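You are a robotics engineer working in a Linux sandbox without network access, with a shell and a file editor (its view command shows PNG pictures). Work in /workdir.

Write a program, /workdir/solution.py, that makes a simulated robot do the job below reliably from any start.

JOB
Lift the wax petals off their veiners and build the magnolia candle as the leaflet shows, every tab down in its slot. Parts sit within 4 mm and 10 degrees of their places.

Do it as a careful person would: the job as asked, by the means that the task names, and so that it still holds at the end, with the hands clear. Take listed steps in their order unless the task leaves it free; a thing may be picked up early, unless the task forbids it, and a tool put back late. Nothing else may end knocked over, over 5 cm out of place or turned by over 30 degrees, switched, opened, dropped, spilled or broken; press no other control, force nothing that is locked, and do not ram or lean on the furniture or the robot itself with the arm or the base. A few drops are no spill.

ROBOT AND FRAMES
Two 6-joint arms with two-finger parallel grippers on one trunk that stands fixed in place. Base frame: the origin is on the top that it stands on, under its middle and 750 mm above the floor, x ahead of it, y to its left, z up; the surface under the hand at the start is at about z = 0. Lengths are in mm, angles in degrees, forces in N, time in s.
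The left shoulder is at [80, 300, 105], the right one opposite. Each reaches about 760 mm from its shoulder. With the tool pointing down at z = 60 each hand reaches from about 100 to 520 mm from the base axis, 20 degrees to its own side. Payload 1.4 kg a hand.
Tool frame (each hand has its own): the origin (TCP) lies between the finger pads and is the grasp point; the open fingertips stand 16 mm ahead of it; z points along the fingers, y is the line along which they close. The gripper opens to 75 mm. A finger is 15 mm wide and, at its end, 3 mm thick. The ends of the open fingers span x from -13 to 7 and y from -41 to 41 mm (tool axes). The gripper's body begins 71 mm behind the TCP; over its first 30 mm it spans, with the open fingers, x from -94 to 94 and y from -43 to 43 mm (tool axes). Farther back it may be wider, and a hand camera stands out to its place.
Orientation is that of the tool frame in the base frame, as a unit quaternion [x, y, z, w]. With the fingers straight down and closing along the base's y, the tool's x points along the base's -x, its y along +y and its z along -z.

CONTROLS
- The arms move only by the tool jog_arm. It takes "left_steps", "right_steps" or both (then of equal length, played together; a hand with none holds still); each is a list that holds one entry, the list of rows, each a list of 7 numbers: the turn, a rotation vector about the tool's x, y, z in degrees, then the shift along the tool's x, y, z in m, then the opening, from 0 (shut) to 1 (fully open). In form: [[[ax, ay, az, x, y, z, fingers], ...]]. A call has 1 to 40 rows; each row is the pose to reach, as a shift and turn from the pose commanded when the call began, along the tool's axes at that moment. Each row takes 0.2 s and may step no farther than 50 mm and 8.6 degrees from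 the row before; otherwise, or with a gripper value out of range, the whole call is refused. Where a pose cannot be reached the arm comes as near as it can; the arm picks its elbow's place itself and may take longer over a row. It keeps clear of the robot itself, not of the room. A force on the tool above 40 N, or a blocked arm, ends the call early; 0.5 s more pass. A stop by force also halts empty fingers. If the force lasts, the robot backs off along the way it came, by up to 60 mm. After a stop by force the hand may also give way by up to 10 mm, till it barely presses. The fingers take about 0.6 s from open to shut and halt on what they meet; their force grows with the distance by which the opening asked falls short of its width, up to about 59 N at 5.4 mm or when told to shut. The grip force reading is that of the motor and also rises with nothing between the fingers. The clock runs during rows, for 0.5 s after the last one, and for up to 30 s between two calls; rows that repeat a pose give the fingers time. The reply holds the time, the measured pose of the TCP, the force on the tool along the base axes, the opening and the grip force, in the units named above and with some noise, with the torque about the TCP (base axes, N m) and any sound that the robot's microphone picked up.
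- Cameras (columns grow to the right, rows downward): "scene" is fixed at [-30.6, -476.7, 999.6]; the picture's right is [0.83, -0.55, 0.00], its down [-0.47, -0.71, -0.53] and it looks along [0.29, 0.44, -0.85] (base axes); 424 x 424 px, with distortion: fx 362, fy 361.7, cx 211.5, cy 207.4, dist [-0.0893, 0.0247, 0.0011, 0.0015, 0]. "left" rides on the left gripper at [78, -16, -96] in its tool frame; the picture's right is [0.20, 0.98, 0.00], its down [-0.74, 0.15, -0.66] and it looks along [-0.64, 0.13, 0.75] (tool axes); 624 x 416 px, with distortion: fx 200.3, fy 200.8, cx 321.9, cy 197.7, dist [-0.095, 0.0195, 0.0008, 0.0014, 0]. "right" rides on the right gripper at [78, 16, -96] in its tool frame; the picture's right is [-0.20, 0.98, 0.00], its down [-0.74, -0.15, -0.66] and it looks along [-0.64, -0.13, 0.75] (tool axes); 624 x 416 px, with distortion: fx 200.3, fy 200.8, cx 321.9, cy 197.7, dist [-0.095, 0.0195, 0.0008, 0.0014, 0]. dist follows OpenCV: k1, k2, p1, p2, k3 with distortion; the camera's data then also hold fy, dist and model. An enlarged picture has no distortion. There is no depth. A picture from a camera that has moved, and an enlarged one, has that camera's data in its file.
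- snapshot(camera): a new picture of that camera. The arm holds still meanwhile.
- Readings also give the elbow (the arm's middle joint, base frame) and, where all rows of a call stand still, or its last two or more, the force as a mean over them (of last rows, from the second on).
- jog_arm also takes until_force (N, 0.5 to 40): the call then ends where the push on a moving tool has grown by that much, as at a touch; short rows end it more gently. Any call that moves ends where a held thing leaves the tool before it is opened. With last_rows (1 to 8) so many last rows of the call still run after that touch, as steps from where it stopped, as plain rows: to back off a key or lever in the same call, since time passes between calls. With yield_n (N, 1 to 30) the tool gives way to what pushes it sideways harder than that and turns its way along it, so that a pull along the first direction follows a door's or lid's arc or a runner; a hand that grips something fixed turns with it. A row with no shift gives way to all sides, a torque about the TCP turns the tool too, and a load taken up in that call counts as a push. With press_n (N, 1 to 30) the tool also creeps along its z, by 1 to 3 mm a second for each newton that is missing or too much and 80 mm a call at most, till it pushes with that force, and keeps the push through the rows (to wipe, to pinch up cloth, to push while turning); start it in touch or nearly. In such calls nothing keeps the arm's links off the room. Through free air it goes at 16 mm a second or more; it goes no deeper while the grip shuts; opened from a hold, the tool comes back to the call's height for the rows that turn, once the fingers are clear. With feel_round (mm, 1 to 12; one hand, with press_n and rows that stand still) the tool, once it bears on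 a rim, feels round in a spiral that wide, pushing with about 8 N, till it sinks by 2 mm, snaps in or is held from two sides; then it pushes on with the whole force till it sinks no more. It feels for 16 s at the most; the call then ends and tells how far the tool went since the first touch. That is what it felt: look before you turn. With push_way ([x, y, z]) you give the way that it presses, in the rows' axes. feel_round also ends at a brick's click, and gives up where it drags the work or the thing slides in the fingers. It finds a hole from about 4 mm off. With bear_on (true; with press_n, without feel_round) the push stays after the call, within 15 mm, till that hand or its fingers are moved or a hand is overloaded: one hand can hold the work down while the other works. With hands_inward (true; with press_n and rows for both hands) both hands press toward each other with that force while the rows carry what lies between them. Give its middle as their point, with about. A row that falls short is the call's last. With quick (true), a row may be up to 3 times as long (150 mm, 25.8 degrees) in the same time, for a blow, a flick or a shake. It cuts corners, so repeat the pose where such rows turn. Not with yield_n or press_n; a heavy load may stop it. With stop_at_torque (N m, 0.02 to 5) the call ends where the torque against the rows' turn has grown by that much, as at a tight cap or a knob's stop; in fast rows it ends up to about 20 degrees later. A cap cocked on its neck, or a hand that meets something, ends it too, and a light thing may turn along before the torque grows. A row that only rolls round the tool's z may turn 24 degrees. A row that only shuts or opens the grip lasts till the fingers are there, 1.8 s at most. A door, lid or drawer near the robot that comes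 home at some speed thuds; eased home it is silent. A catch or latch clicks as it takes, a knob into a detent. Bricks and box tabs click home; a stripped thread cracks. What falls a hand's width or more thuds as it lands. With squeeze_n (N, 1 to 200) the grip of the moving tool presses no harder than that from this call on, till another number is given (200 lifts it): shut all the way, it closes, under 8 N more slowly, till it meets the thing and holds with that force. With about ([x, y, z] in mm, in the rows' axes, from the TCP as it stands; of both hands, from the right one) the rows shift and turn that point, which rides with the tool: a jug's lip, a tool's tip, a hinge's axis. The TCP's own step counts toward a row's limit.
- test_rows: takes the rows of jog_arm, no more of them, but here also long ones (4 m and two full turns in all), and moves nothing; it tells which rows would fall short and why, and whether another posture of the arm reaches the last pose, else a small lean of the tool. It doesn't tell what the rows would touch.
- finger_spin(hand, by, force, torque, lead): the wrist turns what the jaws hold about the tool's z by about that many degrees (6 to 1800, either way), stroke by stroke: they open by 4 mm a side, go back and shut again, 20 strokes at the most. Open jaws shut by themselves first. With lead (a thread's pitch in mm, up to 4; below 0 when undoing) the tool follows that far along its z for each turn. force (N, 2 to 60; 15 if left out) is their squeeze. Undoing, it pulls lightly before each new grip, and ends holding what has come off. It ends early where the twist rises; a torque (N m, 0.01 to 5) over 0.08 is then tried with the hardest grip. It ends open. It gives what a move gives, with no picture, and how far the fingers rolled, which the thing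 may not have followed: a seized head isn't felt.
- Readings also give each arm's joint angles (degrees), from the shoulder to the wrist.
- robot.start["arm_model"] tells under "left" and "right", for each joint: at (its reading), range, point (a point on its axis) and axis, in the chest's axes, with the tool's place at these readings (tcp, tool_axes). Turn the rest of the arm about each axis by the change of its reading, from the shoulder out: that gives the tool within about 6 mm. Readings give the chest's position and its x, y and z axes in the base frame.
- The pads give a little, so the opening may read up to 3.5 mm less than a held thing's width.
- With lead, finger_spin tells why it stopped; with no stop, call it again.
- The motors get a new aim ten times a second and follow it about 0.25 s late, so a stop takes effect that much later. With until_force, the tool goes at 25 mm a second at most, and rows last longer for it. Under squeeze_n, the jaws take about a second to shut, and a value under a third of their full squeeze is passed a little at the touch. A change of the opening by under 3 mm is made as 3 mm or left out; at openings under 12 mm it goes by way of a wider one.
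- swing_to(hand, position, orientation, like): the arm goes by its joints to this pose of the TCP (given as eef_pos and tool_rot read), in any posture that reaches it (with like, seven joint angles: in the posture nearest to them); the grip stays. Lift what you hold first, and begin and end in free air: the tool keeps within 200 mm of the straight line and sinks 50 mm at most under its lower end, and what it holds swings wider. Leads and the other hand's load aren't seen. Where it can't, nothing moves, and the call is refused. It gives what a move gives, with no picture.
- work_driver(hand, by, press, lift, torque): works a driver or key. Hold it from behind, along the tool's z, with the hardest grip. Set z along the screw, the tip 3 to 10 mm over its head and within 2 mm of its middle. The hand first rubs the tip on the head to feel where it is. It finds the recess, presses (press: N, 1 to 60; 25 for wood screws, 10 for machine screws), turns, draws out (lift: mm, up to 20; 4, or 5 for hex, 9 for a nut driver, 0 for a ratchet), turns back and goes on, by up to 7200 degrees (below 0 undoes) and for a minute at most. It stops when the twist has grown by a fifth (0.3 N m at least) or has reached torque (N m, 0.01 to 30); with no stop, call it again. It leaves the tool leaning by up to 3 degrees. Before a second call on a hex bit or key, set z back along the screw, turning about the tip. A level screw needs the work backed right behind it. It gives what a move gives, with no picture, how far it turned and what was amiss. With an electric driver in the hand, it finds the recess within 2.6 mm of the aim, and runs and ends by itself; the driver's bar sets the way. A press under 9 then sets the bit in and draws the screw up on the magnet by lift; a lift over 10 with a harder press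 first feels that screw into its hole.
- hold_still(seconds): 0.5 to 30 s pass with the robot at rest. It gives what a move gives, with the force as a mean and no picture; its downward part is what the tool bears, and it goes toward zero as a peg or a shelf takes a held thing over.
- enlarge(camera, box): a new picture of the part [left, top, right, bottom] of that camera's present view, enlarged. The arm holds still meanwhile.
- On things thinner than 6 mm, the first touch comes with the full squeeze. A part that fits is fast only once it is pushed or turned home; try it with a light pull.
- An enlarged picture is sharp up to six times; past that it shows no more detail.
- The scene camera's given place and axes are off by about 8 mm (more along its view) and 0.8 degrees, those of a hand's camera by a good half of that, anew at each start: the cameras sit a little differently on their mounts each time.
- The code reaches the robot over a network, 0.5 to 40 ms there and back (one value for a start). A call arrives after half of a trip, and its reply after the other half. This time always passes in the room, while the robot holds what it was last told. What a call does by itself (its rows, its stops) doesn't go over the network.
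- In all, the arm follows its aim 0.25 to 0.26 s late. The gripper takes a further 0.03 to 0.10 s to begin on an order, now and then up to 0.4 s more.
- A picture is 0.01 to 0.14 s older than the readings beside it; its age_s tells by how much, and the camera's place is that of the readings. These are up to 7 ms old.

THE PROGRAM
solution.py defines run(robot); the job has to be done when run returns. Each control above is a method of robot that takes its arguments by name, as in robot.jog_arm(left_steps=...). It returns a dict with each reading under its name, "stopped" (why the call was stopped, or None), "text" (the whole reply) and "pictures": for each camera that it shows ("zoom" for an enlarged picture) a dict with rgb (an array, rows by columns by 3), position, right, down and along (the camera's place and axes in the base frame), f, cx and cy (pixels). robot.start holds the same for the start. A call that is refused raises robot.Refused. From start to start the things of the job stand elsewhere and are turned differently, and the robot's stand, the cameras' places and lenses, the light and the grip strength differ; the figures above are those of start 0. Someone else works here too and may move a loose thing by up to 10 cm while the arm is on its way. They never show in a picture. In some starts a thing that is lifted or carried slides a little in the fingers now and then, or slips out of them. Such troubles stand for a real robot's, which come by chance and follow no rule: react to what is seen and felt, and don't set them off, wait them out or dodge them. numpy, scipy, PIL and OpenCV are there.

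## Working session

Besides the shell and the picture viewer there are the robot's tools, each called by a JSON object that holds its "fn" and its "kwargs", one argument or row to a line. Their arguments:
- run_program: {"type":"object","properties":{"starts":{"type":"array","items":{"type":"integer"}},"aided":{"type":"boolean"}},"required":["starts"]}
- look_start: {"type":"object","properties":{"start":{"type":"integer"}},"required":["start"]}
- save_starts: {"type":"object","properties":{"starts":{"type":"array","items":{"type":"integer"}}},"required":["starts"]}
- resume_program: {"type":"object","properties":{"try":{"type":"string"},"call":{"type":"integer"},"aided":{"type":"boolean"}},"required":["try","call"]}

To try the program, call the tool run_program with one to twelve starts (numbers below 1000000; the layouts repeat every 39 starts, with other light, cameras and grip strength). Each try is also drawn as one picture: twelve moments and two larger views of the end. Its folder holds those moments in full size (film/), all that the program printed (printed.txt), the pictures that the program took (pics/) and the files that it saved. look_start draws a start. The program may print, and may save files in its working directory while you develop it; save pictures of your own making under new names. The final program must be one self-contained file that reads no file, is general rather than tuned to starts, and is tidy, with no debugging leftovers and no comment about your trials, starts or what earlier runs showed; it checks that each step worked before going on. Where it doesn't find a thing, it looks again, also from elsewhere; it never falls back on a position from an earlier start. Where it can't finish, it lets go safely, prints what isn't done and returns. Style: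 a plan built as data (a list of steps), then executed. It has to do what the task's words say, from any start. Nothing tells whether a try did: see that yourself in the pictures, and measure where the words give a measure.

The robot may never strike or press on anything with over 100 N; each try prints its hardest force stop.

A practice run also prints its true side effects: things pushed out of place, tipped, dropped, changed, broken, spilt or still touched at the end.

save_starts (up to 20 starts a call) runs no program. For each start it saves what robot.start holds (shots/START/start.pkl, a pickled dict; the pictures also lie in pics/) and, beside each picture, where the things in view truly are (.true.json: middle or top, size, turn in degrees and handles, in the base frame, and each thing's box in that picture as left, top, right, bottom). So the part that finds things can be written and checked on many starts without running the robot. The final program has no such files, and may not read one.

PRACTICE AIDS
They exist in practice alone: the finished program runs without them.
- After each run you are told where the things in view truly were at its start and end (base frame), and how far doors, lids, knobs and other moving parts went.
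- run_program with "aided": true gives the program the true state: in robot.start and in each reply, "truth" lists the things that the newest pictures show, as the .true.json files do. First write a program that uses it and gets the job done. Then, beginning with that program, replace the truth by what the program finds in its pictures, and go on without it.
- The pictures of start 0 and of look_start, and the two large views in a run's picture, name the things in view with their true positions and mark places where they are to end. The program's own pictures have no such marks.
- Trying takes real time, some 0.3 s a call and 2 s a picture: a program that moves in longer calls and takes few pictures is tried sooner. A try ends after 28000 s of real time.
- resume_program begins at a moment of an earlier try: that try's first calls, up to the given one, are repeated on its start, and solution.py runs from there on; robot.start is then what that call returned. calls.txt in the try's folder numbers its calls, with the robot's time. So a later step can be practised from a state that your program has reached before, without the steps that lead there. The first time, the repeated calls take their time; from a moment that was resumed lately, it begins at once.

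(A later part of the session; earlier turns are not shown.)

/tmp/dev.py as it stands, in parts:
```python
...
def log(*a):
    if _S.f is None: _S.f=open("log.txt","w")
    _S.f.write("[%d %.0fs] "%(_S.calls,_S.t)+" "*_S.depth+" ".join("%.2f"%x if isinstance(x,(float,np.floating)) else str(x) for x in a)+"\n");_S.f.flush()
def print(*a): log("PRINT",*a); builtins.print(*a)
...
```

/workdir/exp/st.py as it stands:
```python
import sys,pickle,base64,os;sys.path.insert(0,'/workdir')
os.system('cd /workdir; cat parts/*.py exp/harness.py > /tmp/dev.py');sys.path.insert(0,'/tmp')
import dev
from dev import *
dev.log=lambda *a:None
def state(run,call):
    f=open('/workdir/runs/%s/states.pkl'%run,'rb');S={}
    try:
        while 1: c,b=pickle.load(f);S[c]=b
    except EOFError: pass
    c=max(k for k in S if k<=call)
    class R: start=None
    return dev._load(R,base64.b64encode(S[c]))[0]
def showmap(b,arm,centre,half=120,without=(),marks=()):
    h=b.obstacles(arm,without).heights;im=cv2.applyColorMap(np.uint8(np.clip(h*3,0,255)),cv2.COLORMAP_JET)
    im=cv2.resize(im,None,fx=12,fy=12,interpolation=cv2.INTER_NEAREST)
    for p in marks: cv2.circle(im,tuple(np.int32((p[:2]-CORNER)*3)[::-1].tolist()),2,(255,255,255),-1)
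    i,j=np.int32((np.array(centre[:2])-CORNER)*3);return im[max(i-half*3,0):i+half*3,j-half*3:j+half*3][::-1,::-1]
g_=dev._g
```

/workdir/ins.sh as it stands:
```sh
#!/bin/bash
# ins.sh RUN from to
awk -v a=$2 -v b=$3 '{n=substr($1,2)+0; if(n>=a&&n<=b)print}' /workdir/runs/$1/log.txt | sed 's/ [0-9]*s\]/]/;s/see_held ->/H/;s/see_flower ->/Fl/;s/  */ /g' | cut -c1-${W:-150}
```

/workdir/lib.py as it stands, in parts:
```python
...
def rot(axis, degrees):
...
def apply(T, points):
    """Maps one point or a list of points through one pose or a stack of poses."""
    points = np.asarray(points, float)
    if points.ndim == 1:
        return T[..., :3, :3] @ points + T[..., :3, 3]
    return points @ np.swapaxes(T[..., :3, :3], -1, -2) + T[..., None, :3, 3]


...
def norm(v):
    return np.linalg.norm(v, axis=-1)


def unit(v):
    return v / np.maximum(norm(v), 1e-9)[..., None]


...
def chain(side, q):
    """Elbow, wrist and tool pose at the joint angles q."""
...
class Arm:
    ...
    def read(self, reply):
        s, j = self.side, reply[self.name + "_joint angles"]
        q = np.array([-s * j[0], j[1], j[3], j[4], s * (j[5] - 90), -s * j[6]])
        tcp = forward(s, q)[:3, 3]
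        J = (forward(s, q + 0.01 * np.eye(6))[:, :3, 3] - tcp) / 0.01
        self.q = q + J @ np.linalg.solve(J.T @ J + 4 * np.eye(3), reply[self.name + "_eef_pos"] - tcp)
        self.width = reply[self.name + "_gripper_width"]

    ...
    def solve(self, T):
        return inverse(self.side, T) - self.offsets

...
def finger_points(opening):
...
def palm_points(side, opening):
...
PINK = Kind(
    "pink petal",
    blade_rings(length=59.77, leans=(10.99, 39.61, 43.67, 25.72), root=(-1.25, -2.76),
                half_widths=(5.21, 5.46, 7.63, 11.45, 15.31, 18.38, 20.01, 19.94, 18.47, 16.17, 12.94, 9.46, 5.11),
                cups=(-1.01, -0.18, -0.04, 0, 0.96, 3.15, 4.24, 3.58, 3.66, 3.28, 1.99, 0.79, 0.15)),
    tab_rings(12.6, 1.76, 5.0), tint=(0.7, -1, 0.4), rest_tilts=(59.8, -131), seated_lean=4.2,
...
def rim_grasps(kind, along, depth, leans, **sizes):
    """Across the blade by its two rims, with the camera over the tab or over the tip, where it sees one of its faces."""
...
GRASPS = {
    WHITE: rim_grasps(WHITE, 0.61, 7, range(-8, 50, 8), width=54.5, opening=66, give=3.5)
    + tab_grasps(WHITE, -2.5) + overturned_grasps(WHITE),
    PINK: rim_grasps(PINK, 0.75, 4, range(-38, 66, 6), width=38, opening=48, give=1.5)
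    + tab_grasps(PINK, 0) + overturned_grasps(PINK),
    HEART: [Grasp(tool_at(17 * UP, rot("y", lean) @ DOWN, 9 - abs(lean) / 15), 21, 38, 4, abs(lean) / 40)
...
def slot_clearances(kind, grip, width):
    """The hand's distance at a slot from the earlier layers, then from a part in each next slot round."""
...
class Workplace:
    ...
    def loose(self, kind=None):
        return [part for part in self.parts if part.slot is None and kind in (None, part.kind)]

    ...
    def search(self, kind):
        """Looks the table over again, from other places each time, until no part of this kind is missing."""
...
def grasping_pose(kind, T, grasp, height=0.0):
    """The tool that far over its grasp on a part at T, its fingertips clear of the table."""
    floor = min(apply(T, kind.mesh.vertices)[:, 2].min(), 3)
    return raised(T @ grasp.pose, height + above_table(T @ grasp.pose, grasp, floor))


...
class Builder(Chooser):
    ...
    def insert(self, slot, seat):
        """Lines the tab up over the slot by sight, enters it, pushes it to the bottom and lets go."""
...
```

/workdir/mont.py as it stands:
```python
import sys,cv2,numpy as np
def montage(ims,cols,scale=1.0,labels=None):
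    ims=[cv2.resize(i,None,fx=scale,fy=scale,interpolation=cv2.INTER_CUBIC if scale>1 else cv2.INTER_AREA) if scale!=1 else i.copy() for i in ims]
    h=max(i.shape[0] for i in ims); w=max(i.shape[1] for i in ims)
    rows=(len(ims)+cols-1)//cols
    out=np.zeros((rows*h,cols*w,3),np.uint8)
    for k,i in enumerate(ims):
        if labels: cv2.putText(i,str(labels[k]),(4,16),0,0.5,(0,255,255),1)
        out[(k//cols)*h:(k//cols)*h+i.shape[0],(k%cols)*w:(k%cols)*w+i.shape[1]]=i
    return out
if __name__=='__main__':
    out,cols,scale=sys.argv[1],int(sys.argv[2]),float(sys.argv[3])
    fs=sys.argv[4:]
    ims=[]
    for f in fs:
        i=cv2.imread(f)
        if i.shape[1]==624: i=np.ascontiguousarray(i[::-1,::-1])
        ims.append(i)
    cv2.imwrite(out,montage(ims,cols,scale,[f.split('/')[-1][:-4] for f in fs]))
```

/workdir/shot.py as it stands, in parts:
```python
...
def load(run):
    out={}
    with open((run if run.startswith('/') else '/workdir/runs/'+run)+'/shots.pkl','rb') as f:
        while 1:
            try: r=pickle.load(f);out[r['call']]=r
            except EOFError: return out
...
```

```bash
cd /workdir && W=190 ./ins.sh 029_start0 492 512; W=190 ./ins.sh 029_start0 544 556; W=190 ./ins.sh 029_start0 1086 1100; cat shot.py | head -40
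```

```text
[492] Fl 0.64 [-0.28 0.51 -0. -1.45 0.63 0.84]
[492] check_seated -> pink 3 0.74 [0.01 0.2 0.63] ok true [306.0, 24.0, 52.0] yaw -144.0 tilt 4
[492] take_stock pink petal cpu 67 pics 180
[492] choose -> pink petal 1 [ 5.73 17.64 36.87] left B phi -32 side 0 at [19.64 -0. 32.11] cost 6.2 left 6.2
[495] Fl 0.64 [-0.32 0.22 0. 0.13 0.43 -0.32]
[496] settle -> [-0. 0.06 0.06 -0.51 -0.3 0.86]
[497] Fl 0.58 [-0.68 0.35 -0.1 -0.04 -0.14 -0.83]
[500] settle -> [-0.39 -0.11 -0.43 -0.39 -0.08 0.7 ]
[501] Fl 0.54 [-0.74 0.31 -0. -0.01 -0.63 -0.29]
[504] settle -> [-0.38 -0.11 -0.35 -0.11 -0.11 -0.19]
[504] close_on [-27. 15. 99. 60. -34. 80.] B phi -32 side -0 at [19.83 -0.08 32.27] F [-1. 0.1 -0.7]
[506] STOPPED jog_arm stopped in row 5 (left hand): the held thing left the tool; the commanded pose is now the measured one
[507] PRINT seat pink petal 3 of 5: the left arm stopped short: stopped in row 5 (left hand): the held thing left the tool; the commanded pose is now the measured one
[507] back_off 0.50
[510] take_stock pink petal cpu 70 pics 183
[510] scan [342.06 51.33 0. ]
[544] Fl 0.62 [-0.24 0.05 -0.1 -0.04 -0.43 0.72]
[544] check_seated -> pink 0 0.83 [-0.13 0.74 0.99] ok true [371.0, 45.0, 52.0] yaw 0.0 tilt 4
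[544] take_stock pink petal cpu 78 pics 197
[544] choose -> pink petal None [348.56 70.2 37.65] left B phi -32 side 0 at [19.64 -0. 32.11] cost 7.3 left 6.5
[547] measure -> 0.48 [348.04 70.45 37.02] yaw 73 tilt 5.9 roll 1.6 low 24.19
[548] settle -> [-0.15 0.08 -0.18 -0.48 -0.08 0.67]
[549] measure -> 0.42 [347.98 69.84 37.09] yaw 74 tilt 5.9 roll 1.6 low 24.27
[551] settle -> [ 0.16 -0.13 -0.1 -0.26 0.36 -0.21]
[551] close_on [-26. 17. 97. 62. -35. 82.] B phi -32 side 0 at [19.3 -0.35 32.33] F [-2.7 0. -0.8]
[553] STOPPED jog_arm stopped in row 6 (left hand): the held thing left the tool; the commanded pose is now the measured one
[554] PRINT seat pink petal 3 of 5: the left arm stopped short: stopped in row 6 (left hand): the held thing left the tool; the commanded pose is now the measured one
[554] back_off 0.00
[1086] Fl 0.51 [ 0.05 0.52 0.01 -0.35 0.57 -0.16]
[1086] check_seated -> pink 1 0.87 [-0.05 0.89 1.21] ok true [346.0, 80.0, 52.0] yaw 72.0 tilt 4
[1086] take_stock pink petal cpu 155 pics 338
[1086] choose -> pink petal 1 [ 5.73 17.64 36.87] left B phi -32 side 0 at [19.64 -0. 32.11] cost 12.1 left 3.7
[1089] Fl 0.58 [-0.16 0.44 -0.14 0.04 0.42 -0.71]
[1092] settle -> [ 0.1 -0.16 -0.31 0.32 0.15 -0.45]
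[1093] Fl 0.51 [-0.27 0.42 -0.07 -0.39 0.26 -0.21]
[1094] settle -> [ 0.03 -0.01 -0.1 -0.03 -0.02 -0.84]
[1095] Fl 0.46 [-0.46 0.26 -0.06 -0.34 0.33 -0.78]
[1096] settle -> [-0.06 -0.22 -0.21 0.42 -0.4 -0.53]
[1096] close_on [-26. 15. 99. 60. -34. 81.] B phi -32 side 0 at [19.85 0.53 32.67] F [ 2. -1.4 0.6]
[1098] STOPPED jog_arm stopped in row 5 (left hand): the held thing left the tool; the commanded pose is now the measured one
[1099] PRINT seat pink petal 5 of 5: the left arm stopped short: stopped in row 5 (left hand): the held thing left the tool; the commanded pose is now the measured one
[1099] back_off 11.70
#!/usr/bin/env python3
"""shot.py RUN call call ... [-n no overlay] [-s scale] [-c cols]"""
import sys,pickle,cv2,numpy as np,glob
from mont import montage
def load(run):
    out={}
    with open((run if run.startswith('/') else '/workdir/runs/'+run)+'/shots.pkl','rb') as f:
        while 1:
            try: r=pickle.load(f);out[r['call']]=r
            except EOFError: return out
def image(r,overlay=True,scale=1):
    im=cv2.resize(cv2.imdecode(r['jpg'],1),None,fx=scale,fy=scale,interpolation=cv2.INTER_CUBIC)
    if overlay:
        for c,f in zip([(255,0,0),(0,0,255),(0,255,255),(255,255,0),(255,0,255)]*9,r['fits']):
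            for u in f['uv']: cv2.circle(im,tuple(np.round(((u+.5)*scale-.5)*16).astype(int)),14,c,-1,cv2.LINE_AA,4)
    return np.ascontiguousarray(im[::-1,::-1])
if __name__=='__main__':
    a=sys.argv[1:];ov='-n' not in a;a=[x for x in a if x!='-n'];sc,cols=1,3
    if '-s' in a: i=a.index('-s');sc=float(a[i+1]);del a[i:i+2]
    if '-c' in a: i=a.index('-c');cols=int(a[i+1]);del a[i:i+2]
    ims=[];lab=[]
    for x in a:
        if '_' in x or '/' in x: S=load(x);continue
        c=max(k for k in S if k<=int(x));ims.append(image(S[c],ov,sc));lab.append('%d '%c+' '.join('%.2f'%f['score'] for f in S[c]['fits']))
    cv2.imwrite('/workdir/v/s.png',montage(ims,min(cols,len(ims)),1,lab))
```

```bash
cd /workdir && python3 shot.py 029_start0 496 499 502 504 511 548 551 1097 -s 0.75 -c 4
```

```text
(no output)
```

View /workdir/v/s.png

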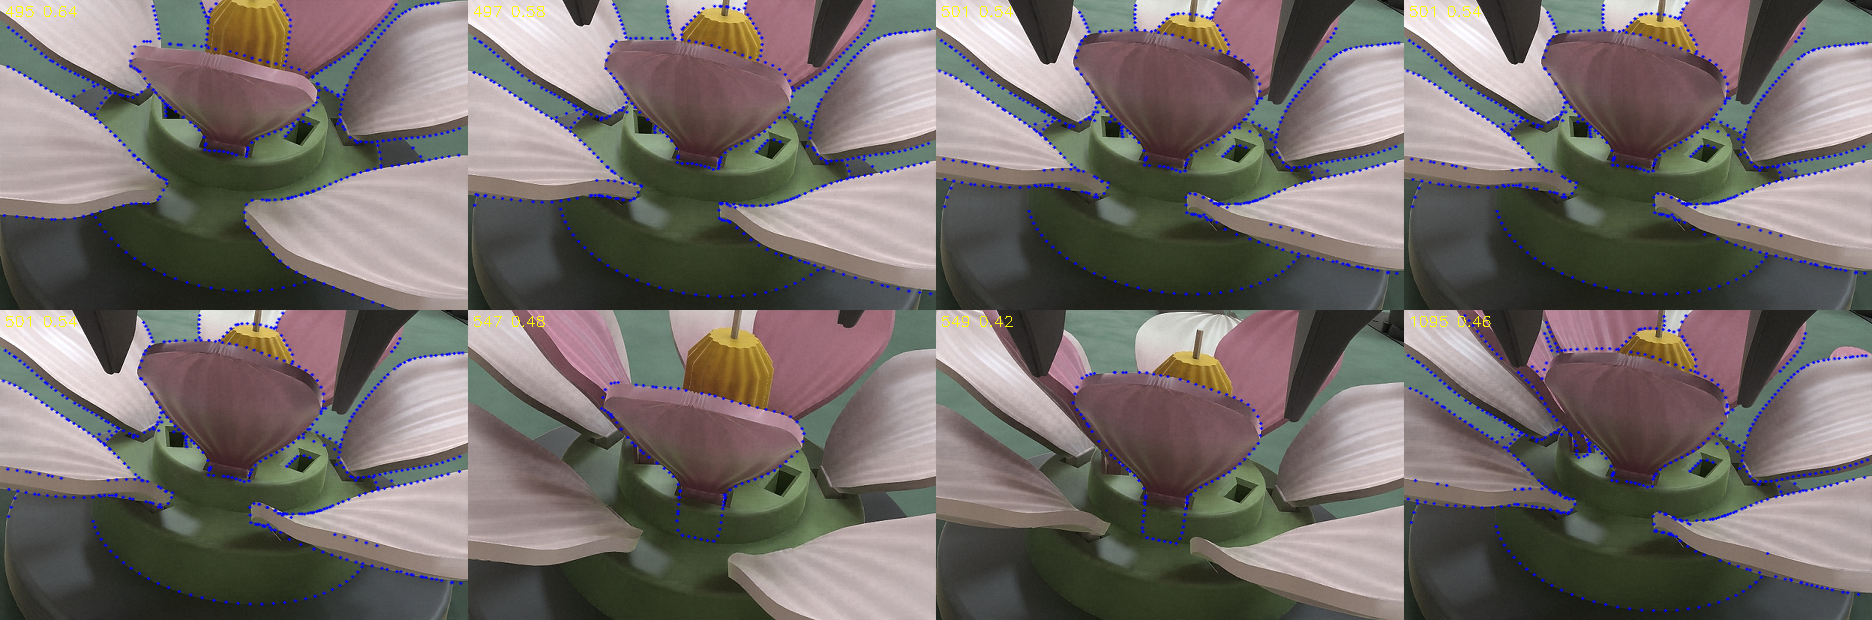

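```bash
cd /workdir && cat > exp/stats.py <<'EOF'
import sys,re,glob,collections
rows=collections.defaultdict(lambda:collections.Counter())
for d in sorted(glob.glob('/workdir/runs/0*')):
    if int(d.split('/')[-1][:3])<int(sys.argv[1]): continue
    try: L=open(d+'/log.txt').read().split('\n')
    except: continue
    cur=None
    def fin(o):
        global cur
        if cur: rows[cur][o]+=1
        cur=None
    for l in L:
        m=re.search(r'choose -> (\w+).*? (None|\d) \[.*?\] (left|right) (\w) phi (\S+) side (\S+) at \[.*?\] ?(TAB|PUSH)?',l)
        if m:
            fin('ok');cur=(m[1],'slot' if m[2]!='None' else m[7] or 'table',m[4] if m[7]!='PUSH' else '',int(m[5]) if m[7]!='PUSH' else 0,abs(int(m[6])) if m[7]=='TAB' else 0)
        elif 'PRINT' in l and cur:
            fin('left' if 'left the tool' in l or 'slipped' in l else 'miss' if 'missed' in l else 'way' if "hand's way" in l else 'enter' if 'enter' in l else 'short' if 'short' in l else 'moved' if 'where it was' in l else 'ok' if 'is built' in l else 'other')
for k in sorted(rows): print(*k,dict(rows[k]))
EOF
python3 exp/stats.py 15; cat > exp/q9.py <<'EOF'
from st import *
for along,depth in ((.75,4),(.75,7),(.75,10),(.68,4)):
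    print(along,depth)
    for g in rim_grasps(PINK,along,depth,range(-38,30,12),width=38,opening=48,give=1.5): print('  ',g_(g.pose)[:10],slot_clearances(PINK,g.pose,43).round(1))
EOF
cd exp; python3 q9.py
```

```text
heart table A 0 0 {'ok': 12}
heart table A 14 0 {'ok': 1}
heart table A 15 0 {'ok': 2}
heart table B 0 0 {'ok': 3}
pink PUSH  0 0 {'ok': 1}
pink TAB A -151 0 {'ok': 5}
pink TAB A 88 0 {'ok': 9, 'moved': 5, 'way': 21, 'short': 2, 'other': 1}
pink TAB A 89 18 {'way': 3}
pink TAB A 95 35 {'way': 1}
pink TAB B -131 0 {'ok': 2}
pink TAB B 60 0 {'moved': 2, 'ok': 3}
pink TAB B 60 20 {'ok': 5, 'moved': 3}
pink TAB B 75 0 {'moved': 1, 'ok': 3, 'way': 4}
pink TAB B 76 19 {'ok': 1}
pink TAB B 180 0 {'miss': 2, 'way': 1, 'ok': 1}
pink slot A 4 0 {'ok': 2}
pink slot B -32 0 {'ok': 4, 'left': 2}
pink slot B -26 0 {'ok': 5}
pink slot B -20 0 {'ok': 2}
pink slot B -8 0 {'ok': 1}
pink slot B -2 0 {'other': 1}
pink table A -32 0 {'left': 1}
pink table A -2 0 {'ok': 1}
pink table A 28 0 {'ok': 20, 'enter': 3, 'miss': 1, 'way': 2}
pink table A 34 0 {'miss': 2, 'ok': 9, 'enter': 2, 'short': 1}
pink table A 40 0 {'miss': 1, 'ok': 15, 'left': 2, 'way': 1, 'short': 1}
pink table A 46 0 {'ok': 2}
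pink table A 52 0 {'ok': 1}
pink table A 58 0 {'short': 2, 'ok': 3}
pink table A 64 0 {'ok': 5, 'moved': 1}
pink table B -32 0 {'left': 1}
pink table B 4 0 {'other': 2, 'moved': 1}
pink table B 10 0 {'ok': 4, 'moved': 1}
pink table B 16 0 {'other': 1}
pink table B 22 0 {'ok': 26, 'moved': 1, 'left': 1, 'short': 1, 'way': 1, 'other': 1}
pink table B 28 0 {'ok': 15, 'short': 2, 'other': 1, 'moved': 1, 'way': 4}
pink table B 34 0 {'ok': 7, 'way': 1, 'short': 1}
pink table B 40 0 {'ok': 4, 'way': 1}
pink table B 46 0 {'ok': 2, 'moved': 3, 'way': 1}
pink table B 52 0 {'ok': 6, 'moved': 3, 'way': 2}
pink table B 58 0 {'ok': 6, 'left': 1, 'way': 2}
pink table B 64 0 {'ok': 2}
white PUSH  0 0 {'ok': 1}
white TAB A -172 0 {'ok': 1}
white TAB A -152 0 {'ok': 1}
white TAB A 67 0 {'ok': 6, 'other': 1, 'miss': 1}
white TAB A 69 18 {'way': 5, 'miss': 3}
white TAB B 39 0 {'ok': 5, 'way': 1}
white TAB B 39 20 {'ok': 3, 'way': 7, 'left': 1}
white TAB B 39 40 {'miss': 2, 'left': 1}
white TAB B 54 0 {'ok': 3}
white TAB B 55 19 {'ok': 4, 'short': 1}
white TAB B 59 38 {'ok': 1}
white TAB B 180 0 {'ok': 3}
white table A -8 0 {'enter': 1, 'ok': 4}
white table A 8 0 {'ok': 5, 'short': 1}
white table A 16 0 {'ok': 13, 'enter': 2, 'left': 3}
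white table A 24 0 {'ok': 13, 'enter': 1, 'short': 1, 'left': 1, 'way': 5}
white table A 32 0 {'enter': 1, 'left': 2, 'ok': 10}
white table A 40 0 {'ok': 2}
white table A 48 0 {'ok': 5}
white table B -8 0 {'other': 1, 'moved': 1, 'enter': 2, 'ok': 1}
white table B 0 0 {'ok': 30, 'enter': 3, 'other': 1}
white table B 8 0 {'ok': 22, 'way': 4}
white table B 16 0 {'ok': 3}
white table B 24 0 {'enter': 1, 'ok': 7}
white table B 32 0 {'ok': 4, 'left': 1}
white table B 40 0 {'ok': 3, 'way': 3}
white table B 48 0 {'short': 2, 'ok': 3}
0.75 4
   A phi -38  [12.7  7.9 49.  49.   7.9]
   B phi -38  [22.1  7.9 45.2 45.2  7.9]
   A phi -26  [18.1  7.  48.8 48.8  7. ]
   B phi -26  [21.9  7.  42.4 42.4  7. ]
   A phi -14  [19.2  6.4 48.9 48.9  6.4]
   A phi -2 s [20.7  6.3 49.3 49.3  6.3]
   A phi 10 s [22.4  6.7 49.5 49.5  6.7]
   A phi 22 s [24.   6.2 38.  38.   6.2]
   B phi 22 s [20.9  4.7 22.5 22.5  4.7]
0.75 7
   A phi -38  [10.6  5.3 46.6 46.6  5.3]
   B phi -38  [20.6  5.3 42.7 42.7  5.3]
   A phi -26  [16.6  4.7 46.9 46.9  4.7]
   B phi -26  [20.   4.6 40.3 40.3  4.6]
   A phi -14  [17.3  4.7 47.5 47.5  4.7]
   A phi -2 s [18.3  5.4 48.5 48.5  5.4]
   A phi 10 s [19.6  5.5 48.9 48.9  5.5]
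   A phi 22 s [21.  6. 35. 35.  6.]
   B phi 22 s [19.6  2.9 20.3 20.3  2.9]
0.75 10
   A phi -38  [ 8.5  3.3 44.3 44.3  3.3]
   B phi -38  [19.   3.3 40.2 40.2  3.3]
   A phi -26  [15.1  2.5 45.  45.   2.5]
   B phi -26  [18.1  2.4 38.3 38.3  2.4]
   A phi -14  [15.3  3.6 46.3 46.3  3.6]
   A phi -2 s [15.9  4.4 48.  48.   4.4]
   A phi 10 s [16.9  5.3 48.7 48.7  5.3]
   A phi 22 s [18.   5.8 32.  32.   5.8]
   B phi 22 s [18.1  1.5 18.  18.   1.5]
0.68 4
   A phi -38  [10.   4.6 45.7 45.7  4.6]
   B phi -38  [20.3  4.6 41.8 41.8  4.6]
   A phi -26  [16.9  4.  45.5 45.5  4. ]
   B phi -26  [20.2  4.  39.1 39.1  4. ]
   A phi -14  [17.9  3.4 45.6 45.6  3.4]
   A phi -2 s [19.3  3.3 46.  46.   3.3]
   A phi 10 s [20.9  3.4 45.8 45.8  3.4]
   A phi 22 s [22.4  3.3 36.2 36.2  3.3]
   B phi 22 s [18.3  1.8 18.4 18.4  1.8]
```

```bash
cd /workdir && W=190 ./ins.sh 029_start7 175 187; W=190 ./ins.sh 029_start7 311 341;  W=190 ./ins.sh 029_start7 484 510; W=190 ./ins.sh 029_start0 978 992;  W=190 ./ins.sh 029_start0 1015 1028
```

```text
[175] inspect -> right white petal True 0.95 [ 466.19 -261.14 12.13] yaw 75 tilt 39.2 roll -0.3 low 0.46 true [457.0, -242.0, 2.0] yaw 74.0 tilt 39
[175] choose -> white petal None [275.75 -36.36 14.94] right A phi 67 side 0 at [ -0.71 0. -11.57] TAB cost 8.2 left 5.5
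[178] measure -> 0.74 [277.84 -35.34 14.95] yaw 95 tilt 26.7 roll -9.1 low 1.57
[179] settle -> [ 0.27 -0.57 0.07 1.21 0.63 0.29]
[180] measure -> 0.65 [278.26 -34.83 14.21] yaw 95 tilt 26.7 roll -8.9 low 0.84
[185] settle -> [ 0.64 -0.2 0.05 3.05 1.58 0.13]
[185] close_on [ 41. -2. 138. 16. 26. -54.] A phi 67 side 0 at [-3.4 2.76 -9.42] F [-2.7 -4.2 4.9]
[186] PRINT move any white petal out of the flower's way: the fingers missed the white petal
[186] back_off 0.50
[311] Fl 0.73 [ 0.29 0.04 0.03 -0.52 -0.02 -0.98]
[311] check_seated -> white 3 0.90 [0.84 0.99 0.31] ok true [316.0, -213.0, 39.0] yaw -108.0 tilt 4
[311] take_stock white petal cpu 42 pics 115
[311] choose -> white petal None [ 466.19 -261.14 12.13] right A phi 69 side -18 at [ -0.96 -2.24 -11.26] TAB cost 5.7 left 2.2
[313] measure -> 0.94 [ 467.26 -262.9 11. ] yaw 75 tilt 39.3 roll -0.0 low -0.64
[314] settle -> [ 0.04 -0.41 -0.06 0.57 -0.42 1.14]
[315] measure -> 0.74 [ 467.29 -263.03 10.87] yaw 75 tilt 39.3 roll -0.0 low -0.76
[318] settle -> [ 0.18 -0.45 -0.22 -0.59 -1.03 -0.31]
[318] close_on [ -0. 13. 119. 26. 21. -79.] A phi 69 side -17 at [-2.8 -2.43 -7.28] F [ 1.8 -0.2 -0.4]
[319] PRINT seat white petal 4 of 5: the fingers missed the white petal
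[319] back_off 0.00
[321] take_stock white petal cpu 45 pics 117
[325] inspect -> right white petal True 0.88 [ 472.12 -252.61 12.26] yaw 83 tilt 39.3 roll -0.1 low 0.62 true [459.0, -233.0, 2.0] yaw 82.0 tilt 39
[325] choose -> white petal None [239.67 185.67 13.08] left B phi 39 side 20 at [ 0.13 3.05 -13.22] TAB cost 5.9 left 2.2
[331] measure -> 0.77 [241.36 185.47 14.72] yaw 55 tilt 12.8 roll -28.7 low 0.86
[332] settle -> [ 0.4 0.11 0.08 -0.41 -1.03 0.01]
[333] measure -> 0.81 [241.95 186.56 14.3 ] yaw 55 tilt 12.7 roll -28.5 low 0.43
[338] settle -> [-0.1 0.23 0.25 -0.75 -0.27 -0.63]
[338] close_on [-64. 3. 135. 49. 26. 49.] B phi 40 side 20 at [-0.01 0.45 -9.47] F [-1. 0.2 0.5]
[339] STOPPED jog_arm stopped in row 6 (left hand): the held thing left the tool; the commanded pose is now the measured one
[340] PRINT seat white petal 4 of 5: the left arm stopped short: stopped in row 6 (left hand): the held thing left the tool; the commanded pose is now the measured one
[340] back_off 0.00
[484] Fl 0.69 [ 0.18 -0. 0.15 -0.44 0.21 -1.08]
[484] check_seated -> white 2 0.87 [0.9 0.99 0.31] ok true [273.0, -155.0, 39.0] yaw 180.0 tilt 4
[484] take_stock white petal cpu 68 pics 160
[484] choose -> white petal None [ 472.12 -252.61 12.26] right A phi 69 side -18 at [ -0.96 -2.24 -11.26] TAB cost 7.8 left 1.1
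[487] measure -> 0.95 [ 473.26 -254.66 11. ] yaw 82 tilt 39.3 roll -0.1 low -0.64
[488] settle -> [ 0.05 -0.06 -0.13 -0.11 -0.81 -0.41]
[489] measure -> 0.80 [ 472.66 -254.1 11.24] yaw 82 tilt 39.4 roll -0.2 low -0.45
[491] settle -> [-0.09 -0.22 -0.13 1.04 -0.65 -0.02]
[491] close_on [ -0. 16. 116. 29. 25. -86.] A phi 69 side -17 at [-3.06 -1.07 -7.88] F [-2. 0.8 1.8]
[492] PRINT seat white petal 5 of 5: the fingers missed the white petal
[492] back_off 0.00
[494] take_stock white petal cpu 70 pics 162
[498] inspect -> right white petal True 0.86 [ 478.28 -250.96 12.51] yaw 87 tilt 39.5 roll 0.0 low 0.75 true [463.0, -231.0, 2.0] yaw 86.0 tilt 39
[498] choose -> white petal None [ 478.28 -250.96 12.51] right A phi 69 side -18 at [ -0.96 -2.24 -11.26] TAB cost 9.6 left 1.1
[501] measure -> 0.93 [ 478.93 -252.54 11.05] yaw 86 tilt 39.3 roll -0.0 low -0.59
[502] settle -> [ 0.12 0.18 -0.13 -0.2 0.01 -0.75]
[503] measure -> 0.82 [ 479.06 -252.62 10.96] yaw 86 tilt 39.3 roll -0.1 low -0.68
[508] settle -> [ 0.28 -0.1 0.57 2.92 -0.25 0.01]
[508] close_on [ -0. 17. 113. 32. 26. -90.] A phi 68 side -18 at [-3.51 0.62 -8.22] F [ 1.2 -0.7 4.5]
[509] PRINT seat white petal 5 of 5: the fingers missed the white petal
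[509] back_off 0.30
[978] inspect -> right pink petal True 0.89 [192.18 -86.44 11.27] yaw 59 tilt -132.8 roll 0.1 low 1.37 true [171.0, -108.0, 10.0] yaw -122.0 tilt 132
[978] choose -> pink petal None [192.18 -86.44 11.27] left B phi 180 side 0 at [-0. -0.5 -3.5] TAB cost 10.3 left 5.3
[983] measure -> 0.87 [192.74 -87.87 11.57] yaw 59 tilt -130.3 roll 0.3 low 2.85
[984] settle -> [-0.17 -0.04 0.37 1.15 0.07 1.11]
[985] measure -> 0.13 [193.83 -87.64 11.56] yaw 59 tilt -130.3 roll 0.3 low 2.85
[990] settle -> [ 0.04 -0.11 0.19 -0.03 -0.21 -1.35]
[990] close_on [-52. 27. 109. 23. -44. -28.] A phi 180 side 0 at [ 0.93 -0.36 -4.52] F [-1.2 0.9 -0.6]
[991] PRINT seat pink petal 4 of 5: the fingers missed the pink petal
[991] back_off 0.00
[1015] inspect -> right pink petal True 0.88 [143.15 -19.33 11.74] yaw 59 tilt -132.6 roll -0.0 low 1.96 true [123.0, -40.0, 10.0] yaw -122.0 tilt 132
[1015] choose -> pink petal None [143.15 -19.33 11.74] left B phi 180 side 0 at [-0. -0.5 -3.5] TAB cost 8.9 left 5.3
[1020] measure -> 0.85 [142.01 -21.55 11.22] yaw 60 tilt -130.5 roll 0.3 low 2.40
[1022] settle -> [ 0.37 0.34 -0.19 0.83 0.72 -0.32]
[1023] measure -> 0.15 [142.57 -21.63 11.36] yaw 60 tilt -130.5 roll 0.4 low 2.51
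[1026] settle -> [ 0.28 -0.29 0.09 1.04 0.61 -0.69]
[1026] close_on [-52. 12. 131. 16. -44. -28.] B phi 180 side 0 at [ 1.31 0.13 -3.14] F [-0.3 -0.1 0.1]
[1027] PRINT seat pink petal 4 of 5: the fingers missed the pink petal
[1027] back_off 0.50
```

```bash
cd /workdir && python3 shot.py 029_start7 183 317 490 507 336 339 029_start0 352 989 1025 -s 0.95 -c 3
```

```text
(no output)
```

View /workdir/v/s.png

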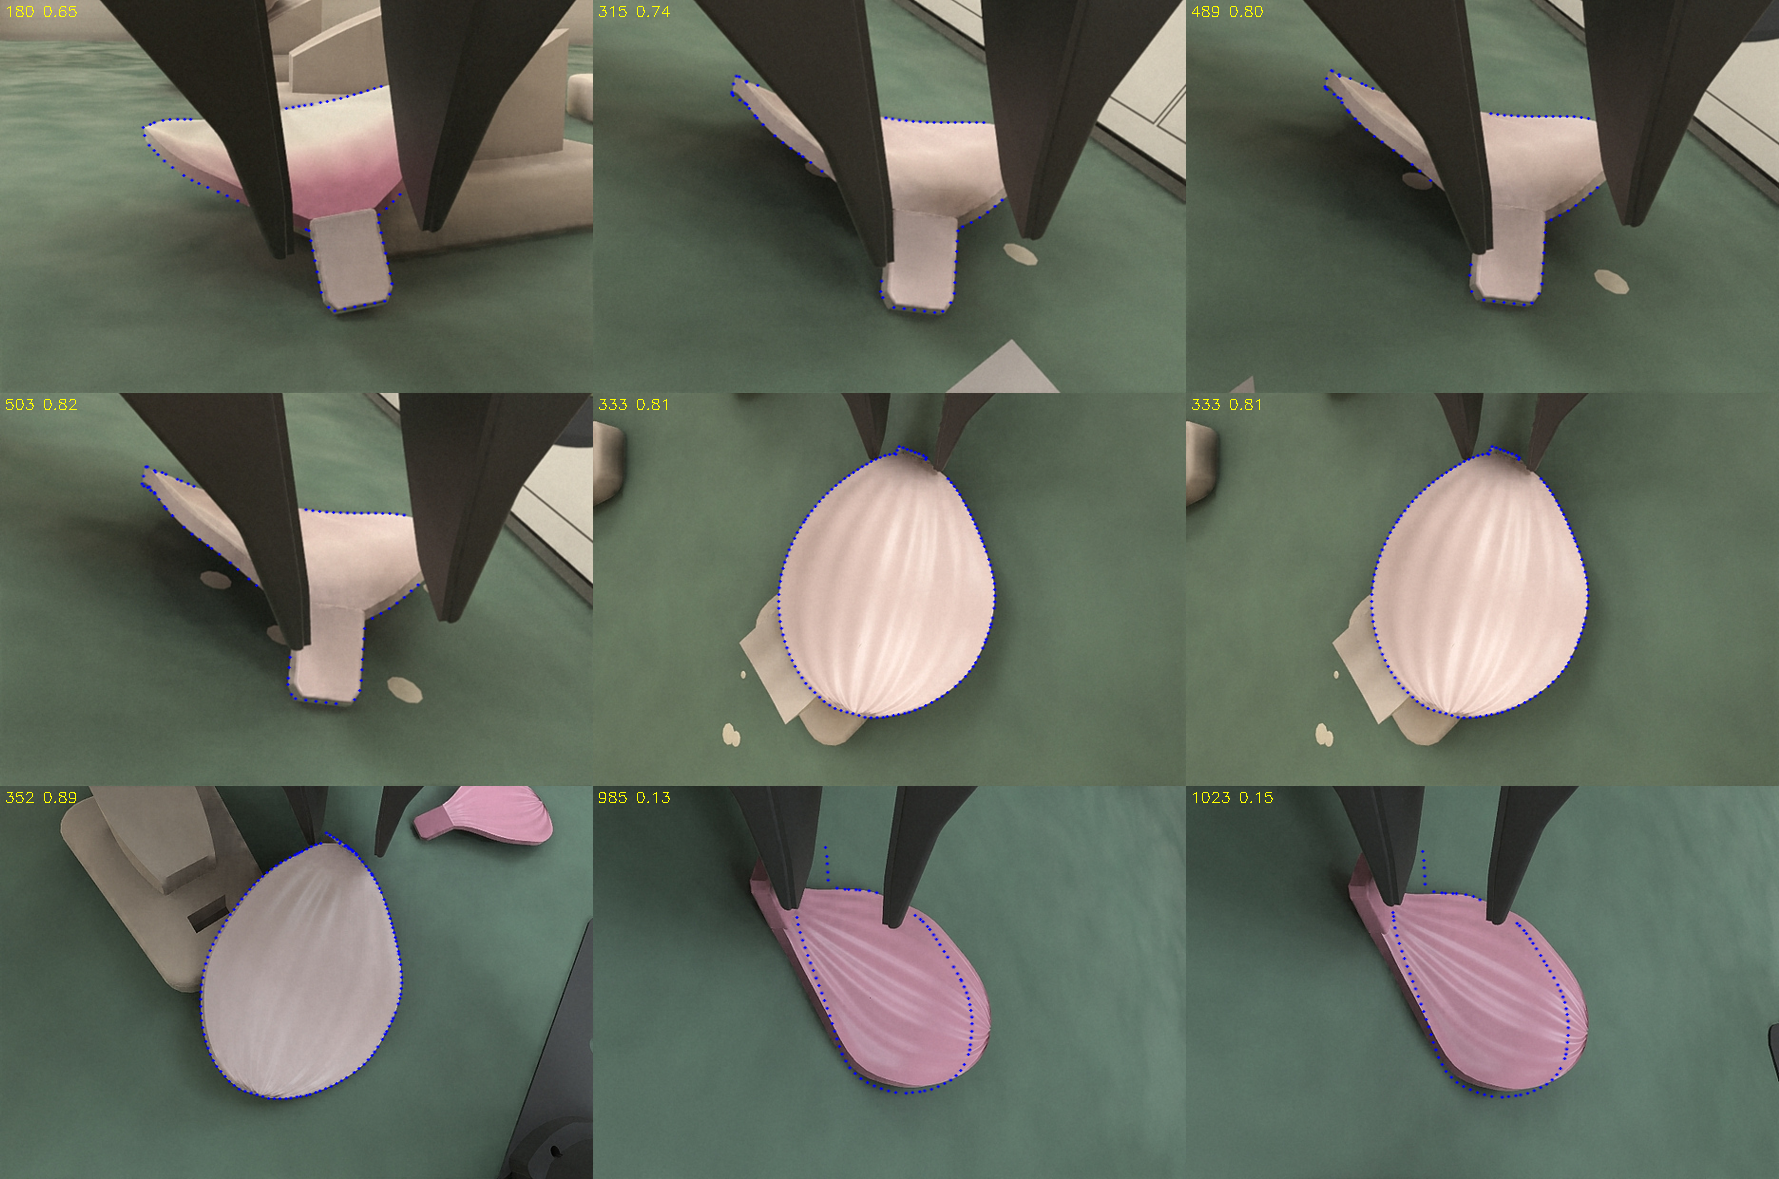

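```bash
cd /workdir && W=200 ./ins.sh 029_start7 614 672; W=200 ./ins.sh 029_start7 772 777; W=200 ./ins.sh 029_start7 888 893; cd exp; python3 - <<'EOF'
import sys;sys.path.insert(0,'..')
from shot import load
import numpy as np
np.set_printoptions(precision=1,suppress=True,linewidth=200)
S=load('029_start7')
for c in S:
    if 612<c<672 or 772<c<777 or 888<c<893: print(c,S[c]['q'],S[c]['command']-S[c]['q'],S[c]['tool'][:3,3])
EOF
```

```text
[614] H 0.82 w 38.00 B phi 28 side -1 at [21.82 -0.21 31.82] F [-0.4 -0.7 -2.5]
[614] insert 4 pink petal right B phi 28 side -1 at [21.82 -0.21 31.82]
[617] Fl 0.58 [-0.21 0.15 0.13 -2.14 -1.11 0.26]
[617] H 0.78 w 38.00 B phi 28 side -1 at [21.77 -0.2 31.8 ] foot [ 1.49 0.43 48.61] yaw -1 tilt 1.2 roll 4.1 F [-2.5 -3.4 -1.6]
[619] Fl 0.62 [-0.41 0.18 0.14 -1.83 -0.93 -0.07]
[619] H 0.71 w 38.00 B phi 28 side -1 at [21.71 -0.3 31.91] foot [ 1.74 -1.54 11.29] yaw -0 tilt -0.2 roll -0.2 F [ 1.2 -0.6 1. ]
[621] Fl 0.65 [-0.41 0.17 0.12 -1.42 -0.73 -0.34]
[621] H 0.65 w 38.00 B phi 28 side -1 at [21.69 -0.29 31.99] foot [ 0.9 -0.03 -0.94] yaw -0 tilt -0.3 roll -0.7 F [0.9 0. 1.3]
[627] settle -> [ 0.12 -0.61 0. 0.38 -0.05 4.21]
[628] Fl 0.60 [-0.43 0.21 0.12 -1.13 -0.69 -0.24]
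[628] H 0.63 w 38.00 B phi 28 side -1 at [21.7 -0.35 32.13] foot [-0.66 0.23 -1.87] yaw -0 tilt 0.3 roll -0.5 F [1.8 2. 0.8]
[634] settle -> [-0.16 -0.78 -0. -0.09 0.73 4.72]
[635] Fl 0.61 [-0.38 0.24 -0.09 -0.63 -1.58 -0.29]
[635] H 0.66 w 38.00 B phi 28 side -1 at [21.67 -0.38 32.13] foot [-0.69 0.52 -2.12] yaw 0 tilt 0.4 roll -0.6 F [1.5 1.7 0.6]
[641] settle -> [-0.07 -0.46 -0. 0.11 0.01 4.84]
[642] Fl 0.61 [-0.32 0.11 -0.08 -0.7 -1.27 -0.16]
[642] H 0.68 w 38.00 B phi 28 side -0 at [21.56 -0.31 31.27] foot [ 0.2 0.08 -1.67] yaw 0 tilt 0.0 roll -1.1 F [ 1.6 0.9 -0.6]
[648] settle -> [-0.07 -0.48 0.34 -0.46 -0.27 5.27]
[649] Fl 0.63 [-0.29 0.13 -0.15 -0.35 -0.89 -0.42]
[649] H 0.69 w 38.00 B phi 28 side -0 at [21.59 -0.34 31.54] foot [-0.28 0.76 -2.74] yaw -0 tilt 0.3 roll -0.4 F [3.1 2. 0.3]
[653] PRINT seat pink petal 1 of 5: something is in the right hand's way
[653] back_off 38.00
[655] insert 4 pink petal right B phi 28 side -0 at [21.59 -0.34 31.54]
[657] Fl 0.59 [-0.33 0.08 0.12 -1.03 -0.49 0.02]
[657] H 0.74 w 38.00 B phi 28 side -0 at [21.7 -0.22 31.7 ] foot [ 1.7 -2.55 47.14] yaw -1 tilt 1.9 roll 3.5 F [-2.5 -3.1 -1.5]
[659] Fl 0.61 [-0.42 0.1 0.22 -0.77 -0.12 0.1 ]
[659] H 0.72 w 38.00 B phi 28 side -0 at [21.68 -0.32 31.8 ] foot [ 1.43 -0.72 9.58] yaw -0 tilt 0.0 roll -0.3 F [ 0.8 -0.7 0.8]
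[661] Fl 0.64 [-0.41 0.1 0.23 -0.69 0.13 -0.32]
[661] H 0.66 w 38.00 B phi 29 side -0 at [21.67 -0.3 31.96] foot [-0.07 0.69 -2.16] yaw -0 tilt 0.8 roll -0.4 F [0.8 0.5 2.1]
[667] settle -> [-0.85 -0.92 -0.01 -0.24 0.52 5.71]
[668] Fl 0.61 [-0.28 0.03 -0.08 -0.29 -0.73 -0.29]
[668] H 0.69 w 38.00 B phi 29 side -0 at [21.62 -0.3 31.89] foot [-0.66 0.73 -3.15] yaw 0 tilt 1.0 roll -0.7 F [2. 1.2 0.4]
[671] PRINT seat pink petal 1 of 5: something is in the right hand's way
[671] back_off 38.00
[772] inspect -> right pink petal True 0.89 [208.3 73.9 11.17] yaw -91 tilt 59.1 roll -0.5 low 3.16 true [195.0, 45.0, 2.0] yaw -91.0 tilt 59
[772] choose -> pink petal None [208.3 73.9 11.17] right B phi 28 side 0 at [23.62 -0. 31.47] cost 11.8 left 11.9
[774] measure -> 0.88 [207.14 75.21 9.38] yaw -91 tilt 60.4 roll -0.4 low 1.17
[776] PRINT seat pink petal 1 of 5: something is in the right hand's way
[776] back_off 48.00
[777] take_stock pink petal cpu 96 pics 228
[888] inspect -> right pink petal True 0.85 [241.24 -75.37 10.11] yaw 150 tilt 59.0 roll 0.0 low 2.10 true [207.0, -71.0, 2.0] yaw 149.0 tilt 59
[888] choose -> pink petal None [241.24 -75.37 10.11] right A phi 28 side 0 at [24.5 0. 31.94] cost 10.2 left 10.3
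[891] measure -> 0.88 [239.88 -74.41 8.89] yaw 150 tilt 59.4 roll 0.2 low 0.95
[892] PRINT seat pink petal 2 of 5: something is in the right hand's way
[892] back_off 48.00
[893] take_stock pink petal cpu 110 pics 253
614 [  2.4 -22.9 144.   65.8 -33.5  87.7] [-0.2 -1.2 -2.4  2.1  0.1  0. ] [ 210.5 -346.7   38. ]
617 [ 41.1  16.9  90.5  85.2 -26.2 -69. ] [ 0.2  0.  -2.4  1.7  1.2 -1.7] [ 355.9 -183.6  142.4]
619 [ 41.2  21.8  93.3  81.8 -26.2 -69.8] [ 0.2  0.3 -0.6  0.5  1.2 -1. ] [ 357.9 -181.4  105.4]
621 [ 41.2  23.2  94.3  79.7 -26.2 -69.9] [ 0.3 -0.4  0.3  0.1  0.9 -0.9] [ 359.8 -179.7   93. ]
628 [ 41.2  23.   94.5  79.4 -25.9 -70.1] [-0.  -1.9 -0.5  1.3  0.1 -0.1] [ 359.7 -178.8   92.1]
635 [ 41.   23.   94.6  79.3 -25.8 -70.6] [ 0.1 -2.4 -0.5  1.3  1.1 -0.6] [ 360.6 -179.8   91.8]
642 [ 41.   23.   94.8  79.1 -26.  -70.4] [-0.1 -2.2 -0.5  1.4  1.1 -0.8] [ 360.4 -180.1   91.6]
649 [ 41.   22.9  95.   78.6 -25.9 -69.7] [-0.  -2.4 -0.7  0.9  1.1  0.6] [ 360.5 -179.7   90.4]
657 [ 41.1  16.3  91.6  84.6 -26.  -69.6] [ 0.4  0.1 -2.9  2.2 -0.8  0.4] [ 354.2 -184.8  140.4]
659 [ 41.2  22.1  93.4  81.3 -26.4 -69.8] [ 0.4 -0.1 -0.5  0.7 -0.6 -0.9] [ 359.1 -180.6  103.7]
661 [ 41.3  23.1  94.8  79.  -26.4 -69.9] [ 0.5 -0.4 -0.1  0.7 -0.7 -0.8] [ 360.3 -179.    91.4]
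668 [ 41.1  23.   95.1  78.6 -26.1 -70.5] [ 0.2 -2.5 -0.5  1.6  1.1 -0.9] [ 360.7 -179.6   90.2]
774 [ 61.5   6.3 120.2  30.   13.3 -28.2] [ 0.7 -0.6 -0.1  0.6 -0.6 -0.3] [209.8  25.4  40.5]
891 [ 83.3  20.  113.7  64.6 -27.8 -67.3] [ 0.8 -0.7 -0.6  1.1 -1.3 -0.4] [199.5 -53.9  36.4]
```

```bash
cd /workdir && sed -n '594,600p;902,907p' runs/029_start7/calls.txt | cut -c1-260; grep -c swing_to runs/029_start*/calls.txt; grep -h -i "refus" runs/0[12]*/calls.txt | cut -c1-200 | head; W=200 ./ins.sh 029_start7 592 598; ls runs/029_start7
```

```text
594 1014.4 s jog_arm
595 1016.6 s jog_arm
596 1017.6 s hold_still
597 1019.6 s jog_arm
598 1024.4 s jog_arm
599 1027.1 s jog_arm
600 1027.2 s enlarge
902 1459.3 s jog_arm
903 1460.1 s swing_to
904 1462.0 s jog_arm
905 1466.6 s jog_arm
906 1466.6 s enlarge
907 1470.5 s jog_arm
runs/029_start0/calls.txt:21
runs/029_start10/calls.txt:10
runs/029_start11/calls.txt:11
runs/029_start2/calls.txt:10
runs/029_start7/calls.txt:18
runs/029_start9/calls.txt:10
[592] Fl 0.63 [ 0.1 -0.24 -0.03 -0.26 0.59 -0.75]
[592] check_seated -> heart 0 0.51 [-0.05 0.23 0.3 ] ok true [335.0, -155.0, 50.0] yaw 132.0 tilt 0
[592] take_stock pink petal cpu 79 pics 194
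[592] choose -> pink petal None [ 130.69 -448.03 10.63] right B phi 28 side 0 at [23.62 -0. 31.47] cost 11.9 left 11.9
[595] TEXT right hand out of reach, approached as far as the arm can: row 8 (row 8: the arm would meet the robot's body; short by 7.0 mm and 0.0 degrees)
[597] PRINT seat pink petal 1 of 5: the right arm stopped short: None
[597] back_off 48.40
[598] take_stock pink petal cpu 83 pics 194
calls.txt
film
film.png
log.txt
pics
printed.txt
shots.pkl
solution.py
states.pkl
```

```bash
cd /workdir/exp && ls ../runs/028_start0; cat q8.py | head -40; cat > q9.py <<'EOF'
from st import *
for call,want in ((592,'B phi 28'),(900,'A phi 34'),(1097,'A phi 40')):
    b=state('029_start7',call);arm=[a for a in b.arms if a.name=='right'][0]
    p=min(b.loose(PINK),key=lambda p:norm(p.middle-([131,-448,0] if call<1000 else [191,-332,0])))
    g=[g for g in GRASPS[PINK] if g_(g.pose).startswith(want)][0]
    for h in (28,0):
        T=grasping_pose(PINK,p.estimate.pose,g,h);q=arm.solve(T);el,wr,_=chain(-1,q)
        loc=np.r_[palm_points(-1,48),finger_points(48)];P=apply(T,loc);d=norm(P[:,:2]-[60,-300]);k=d.argmin()
        sh=np.array([60,-300,105])+rot('z',q[0])@[20,0,0];u=unit(el-sh);t=np.clip((P-sh)@u,0,264);du=norm(P-sh-t[:,None]*u);j=du.argmin()
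        print(call,h,q.round(),'axis',d[k].round(),P[k].round(),loc[k],'upper',du[j].round(),t[j].round(),loc[j],'wrist',wr.round())
EOF
python3 q9.py
```

```text
body.pkl
calls.txt
film
film.png
pics
printed.txt
solution.py
from st import *
import json,glob
def pictures(run,b,upto):
    d='/workdir/runs/%s/'%run;log=open(d+'log.txt').read().split('\n');calls=[l.split() for l in open(d+'calls.txt')]
    first=int([l for l in log if '] scan' in l][0].split()[0][1:])
    ns=[int(c[0]) for c in calls if c[-1] in('snapshot','enlarge')]
    for n,f in zip(ns,sorted(glob.glob(d+'pics/*.json'))[3:]):
        j=json.load(open(f))
        if n<first or n>upto or 'scene' in f: continue
        if 'zoom' in f and not any(l.startswith('[%d '%n) and ('inspect' in l or 'identify' in l) for l in log): continue
        C=camera_pose(j);U,_,V=np.linalg.svd(C[:3,:3]);C[:3,:3]=U@V
        name=f.split('_')[-1][:-5]
        if name=='zoom': name=S[max(k for k in S if k<=n)]['arm']
        arm=next(a for a in b.arms if a.name==name);arm.q=inverse(arm.side,C@inv(arm.nominal_mount));arm.width=75
        yield Picture(arm,dict(j,rgb=cv2.imread(f[:-4]+'png')[:,:,::-1].copy()))
from shot import load
ims=[]
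for run,call in (('021_start2',515),('021_start7',308)):
    S=load(run);b=state(run,call);old=b.room.seen.copy();r=Room();t=time.time();n=0
    for p in pictures(run,b,call): r.carve(p,bare_table(p));n+=1
    print(n,time.time()-t)
    for h in (old,r.seen):
        im=cv2.applyColorMap(np.uint8(np.clip(h*3,0,255)),cv2.COLORMAP_JET)[45:185,80:370][::-1,::-1];ims.append(cv2.resize(im,None,fx=3.3,fy=3.3,interpolation=0))
cv2.imwrite('/workdir/v/a.png',np.vstack([np.hstack(ims[:2]),np.hstack(ims[2:])]))
592 28 [-28. -33. 146.  69. -32.  83.] axis 79.0 [ 126. -343.  102.] [ 10. -50. -70.] upper 59.0 0.0 [ 10. -50. -70.] wrist [ 168. -358.  210.]
592 0 [-28. -31. 152.  61. -32.  83.] axis 79.0 [ 126. -343.   74.] [ 10. -50. -70.] upper 67.0 0.0 [ 10. -50. -70.] wrist [ 168. -358.  182.]
900 28 [ -4. -21. 149.  67. -23. -70.] axis 80.0 [ 134. -332.   67.] [-45.  50. -42.] upper 65.0 0.0 [-50.  50. -70.] wrist [ 197. -309.  178.]
900 0 [ -4. -17. 153.  59. -23. -70.] axis 80.0 [ 134. -332.   39.] [-45.  50. -42.] upper 77.0 0.0 [-50.  50. -70.] wrist [ 197. -309.  150.]
1097 28 [ 40. -14. 142.  69. -15. -52.] axis 83.0 [ 140. -278.   86.] [  6.  50. -42.] upper 67.0 0.0 [ 10.  50. -70.] wrist [ 186. -193.  186.]
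1097 0 [ 40. -10. 146.  61. -15. -52.] axis 83.0 [ 140. -278.   58.] [  6.  50. -42.] upper 69.0 0.0 [ 10.  50. -70.] wrist [ 186. -193.  158.]
```

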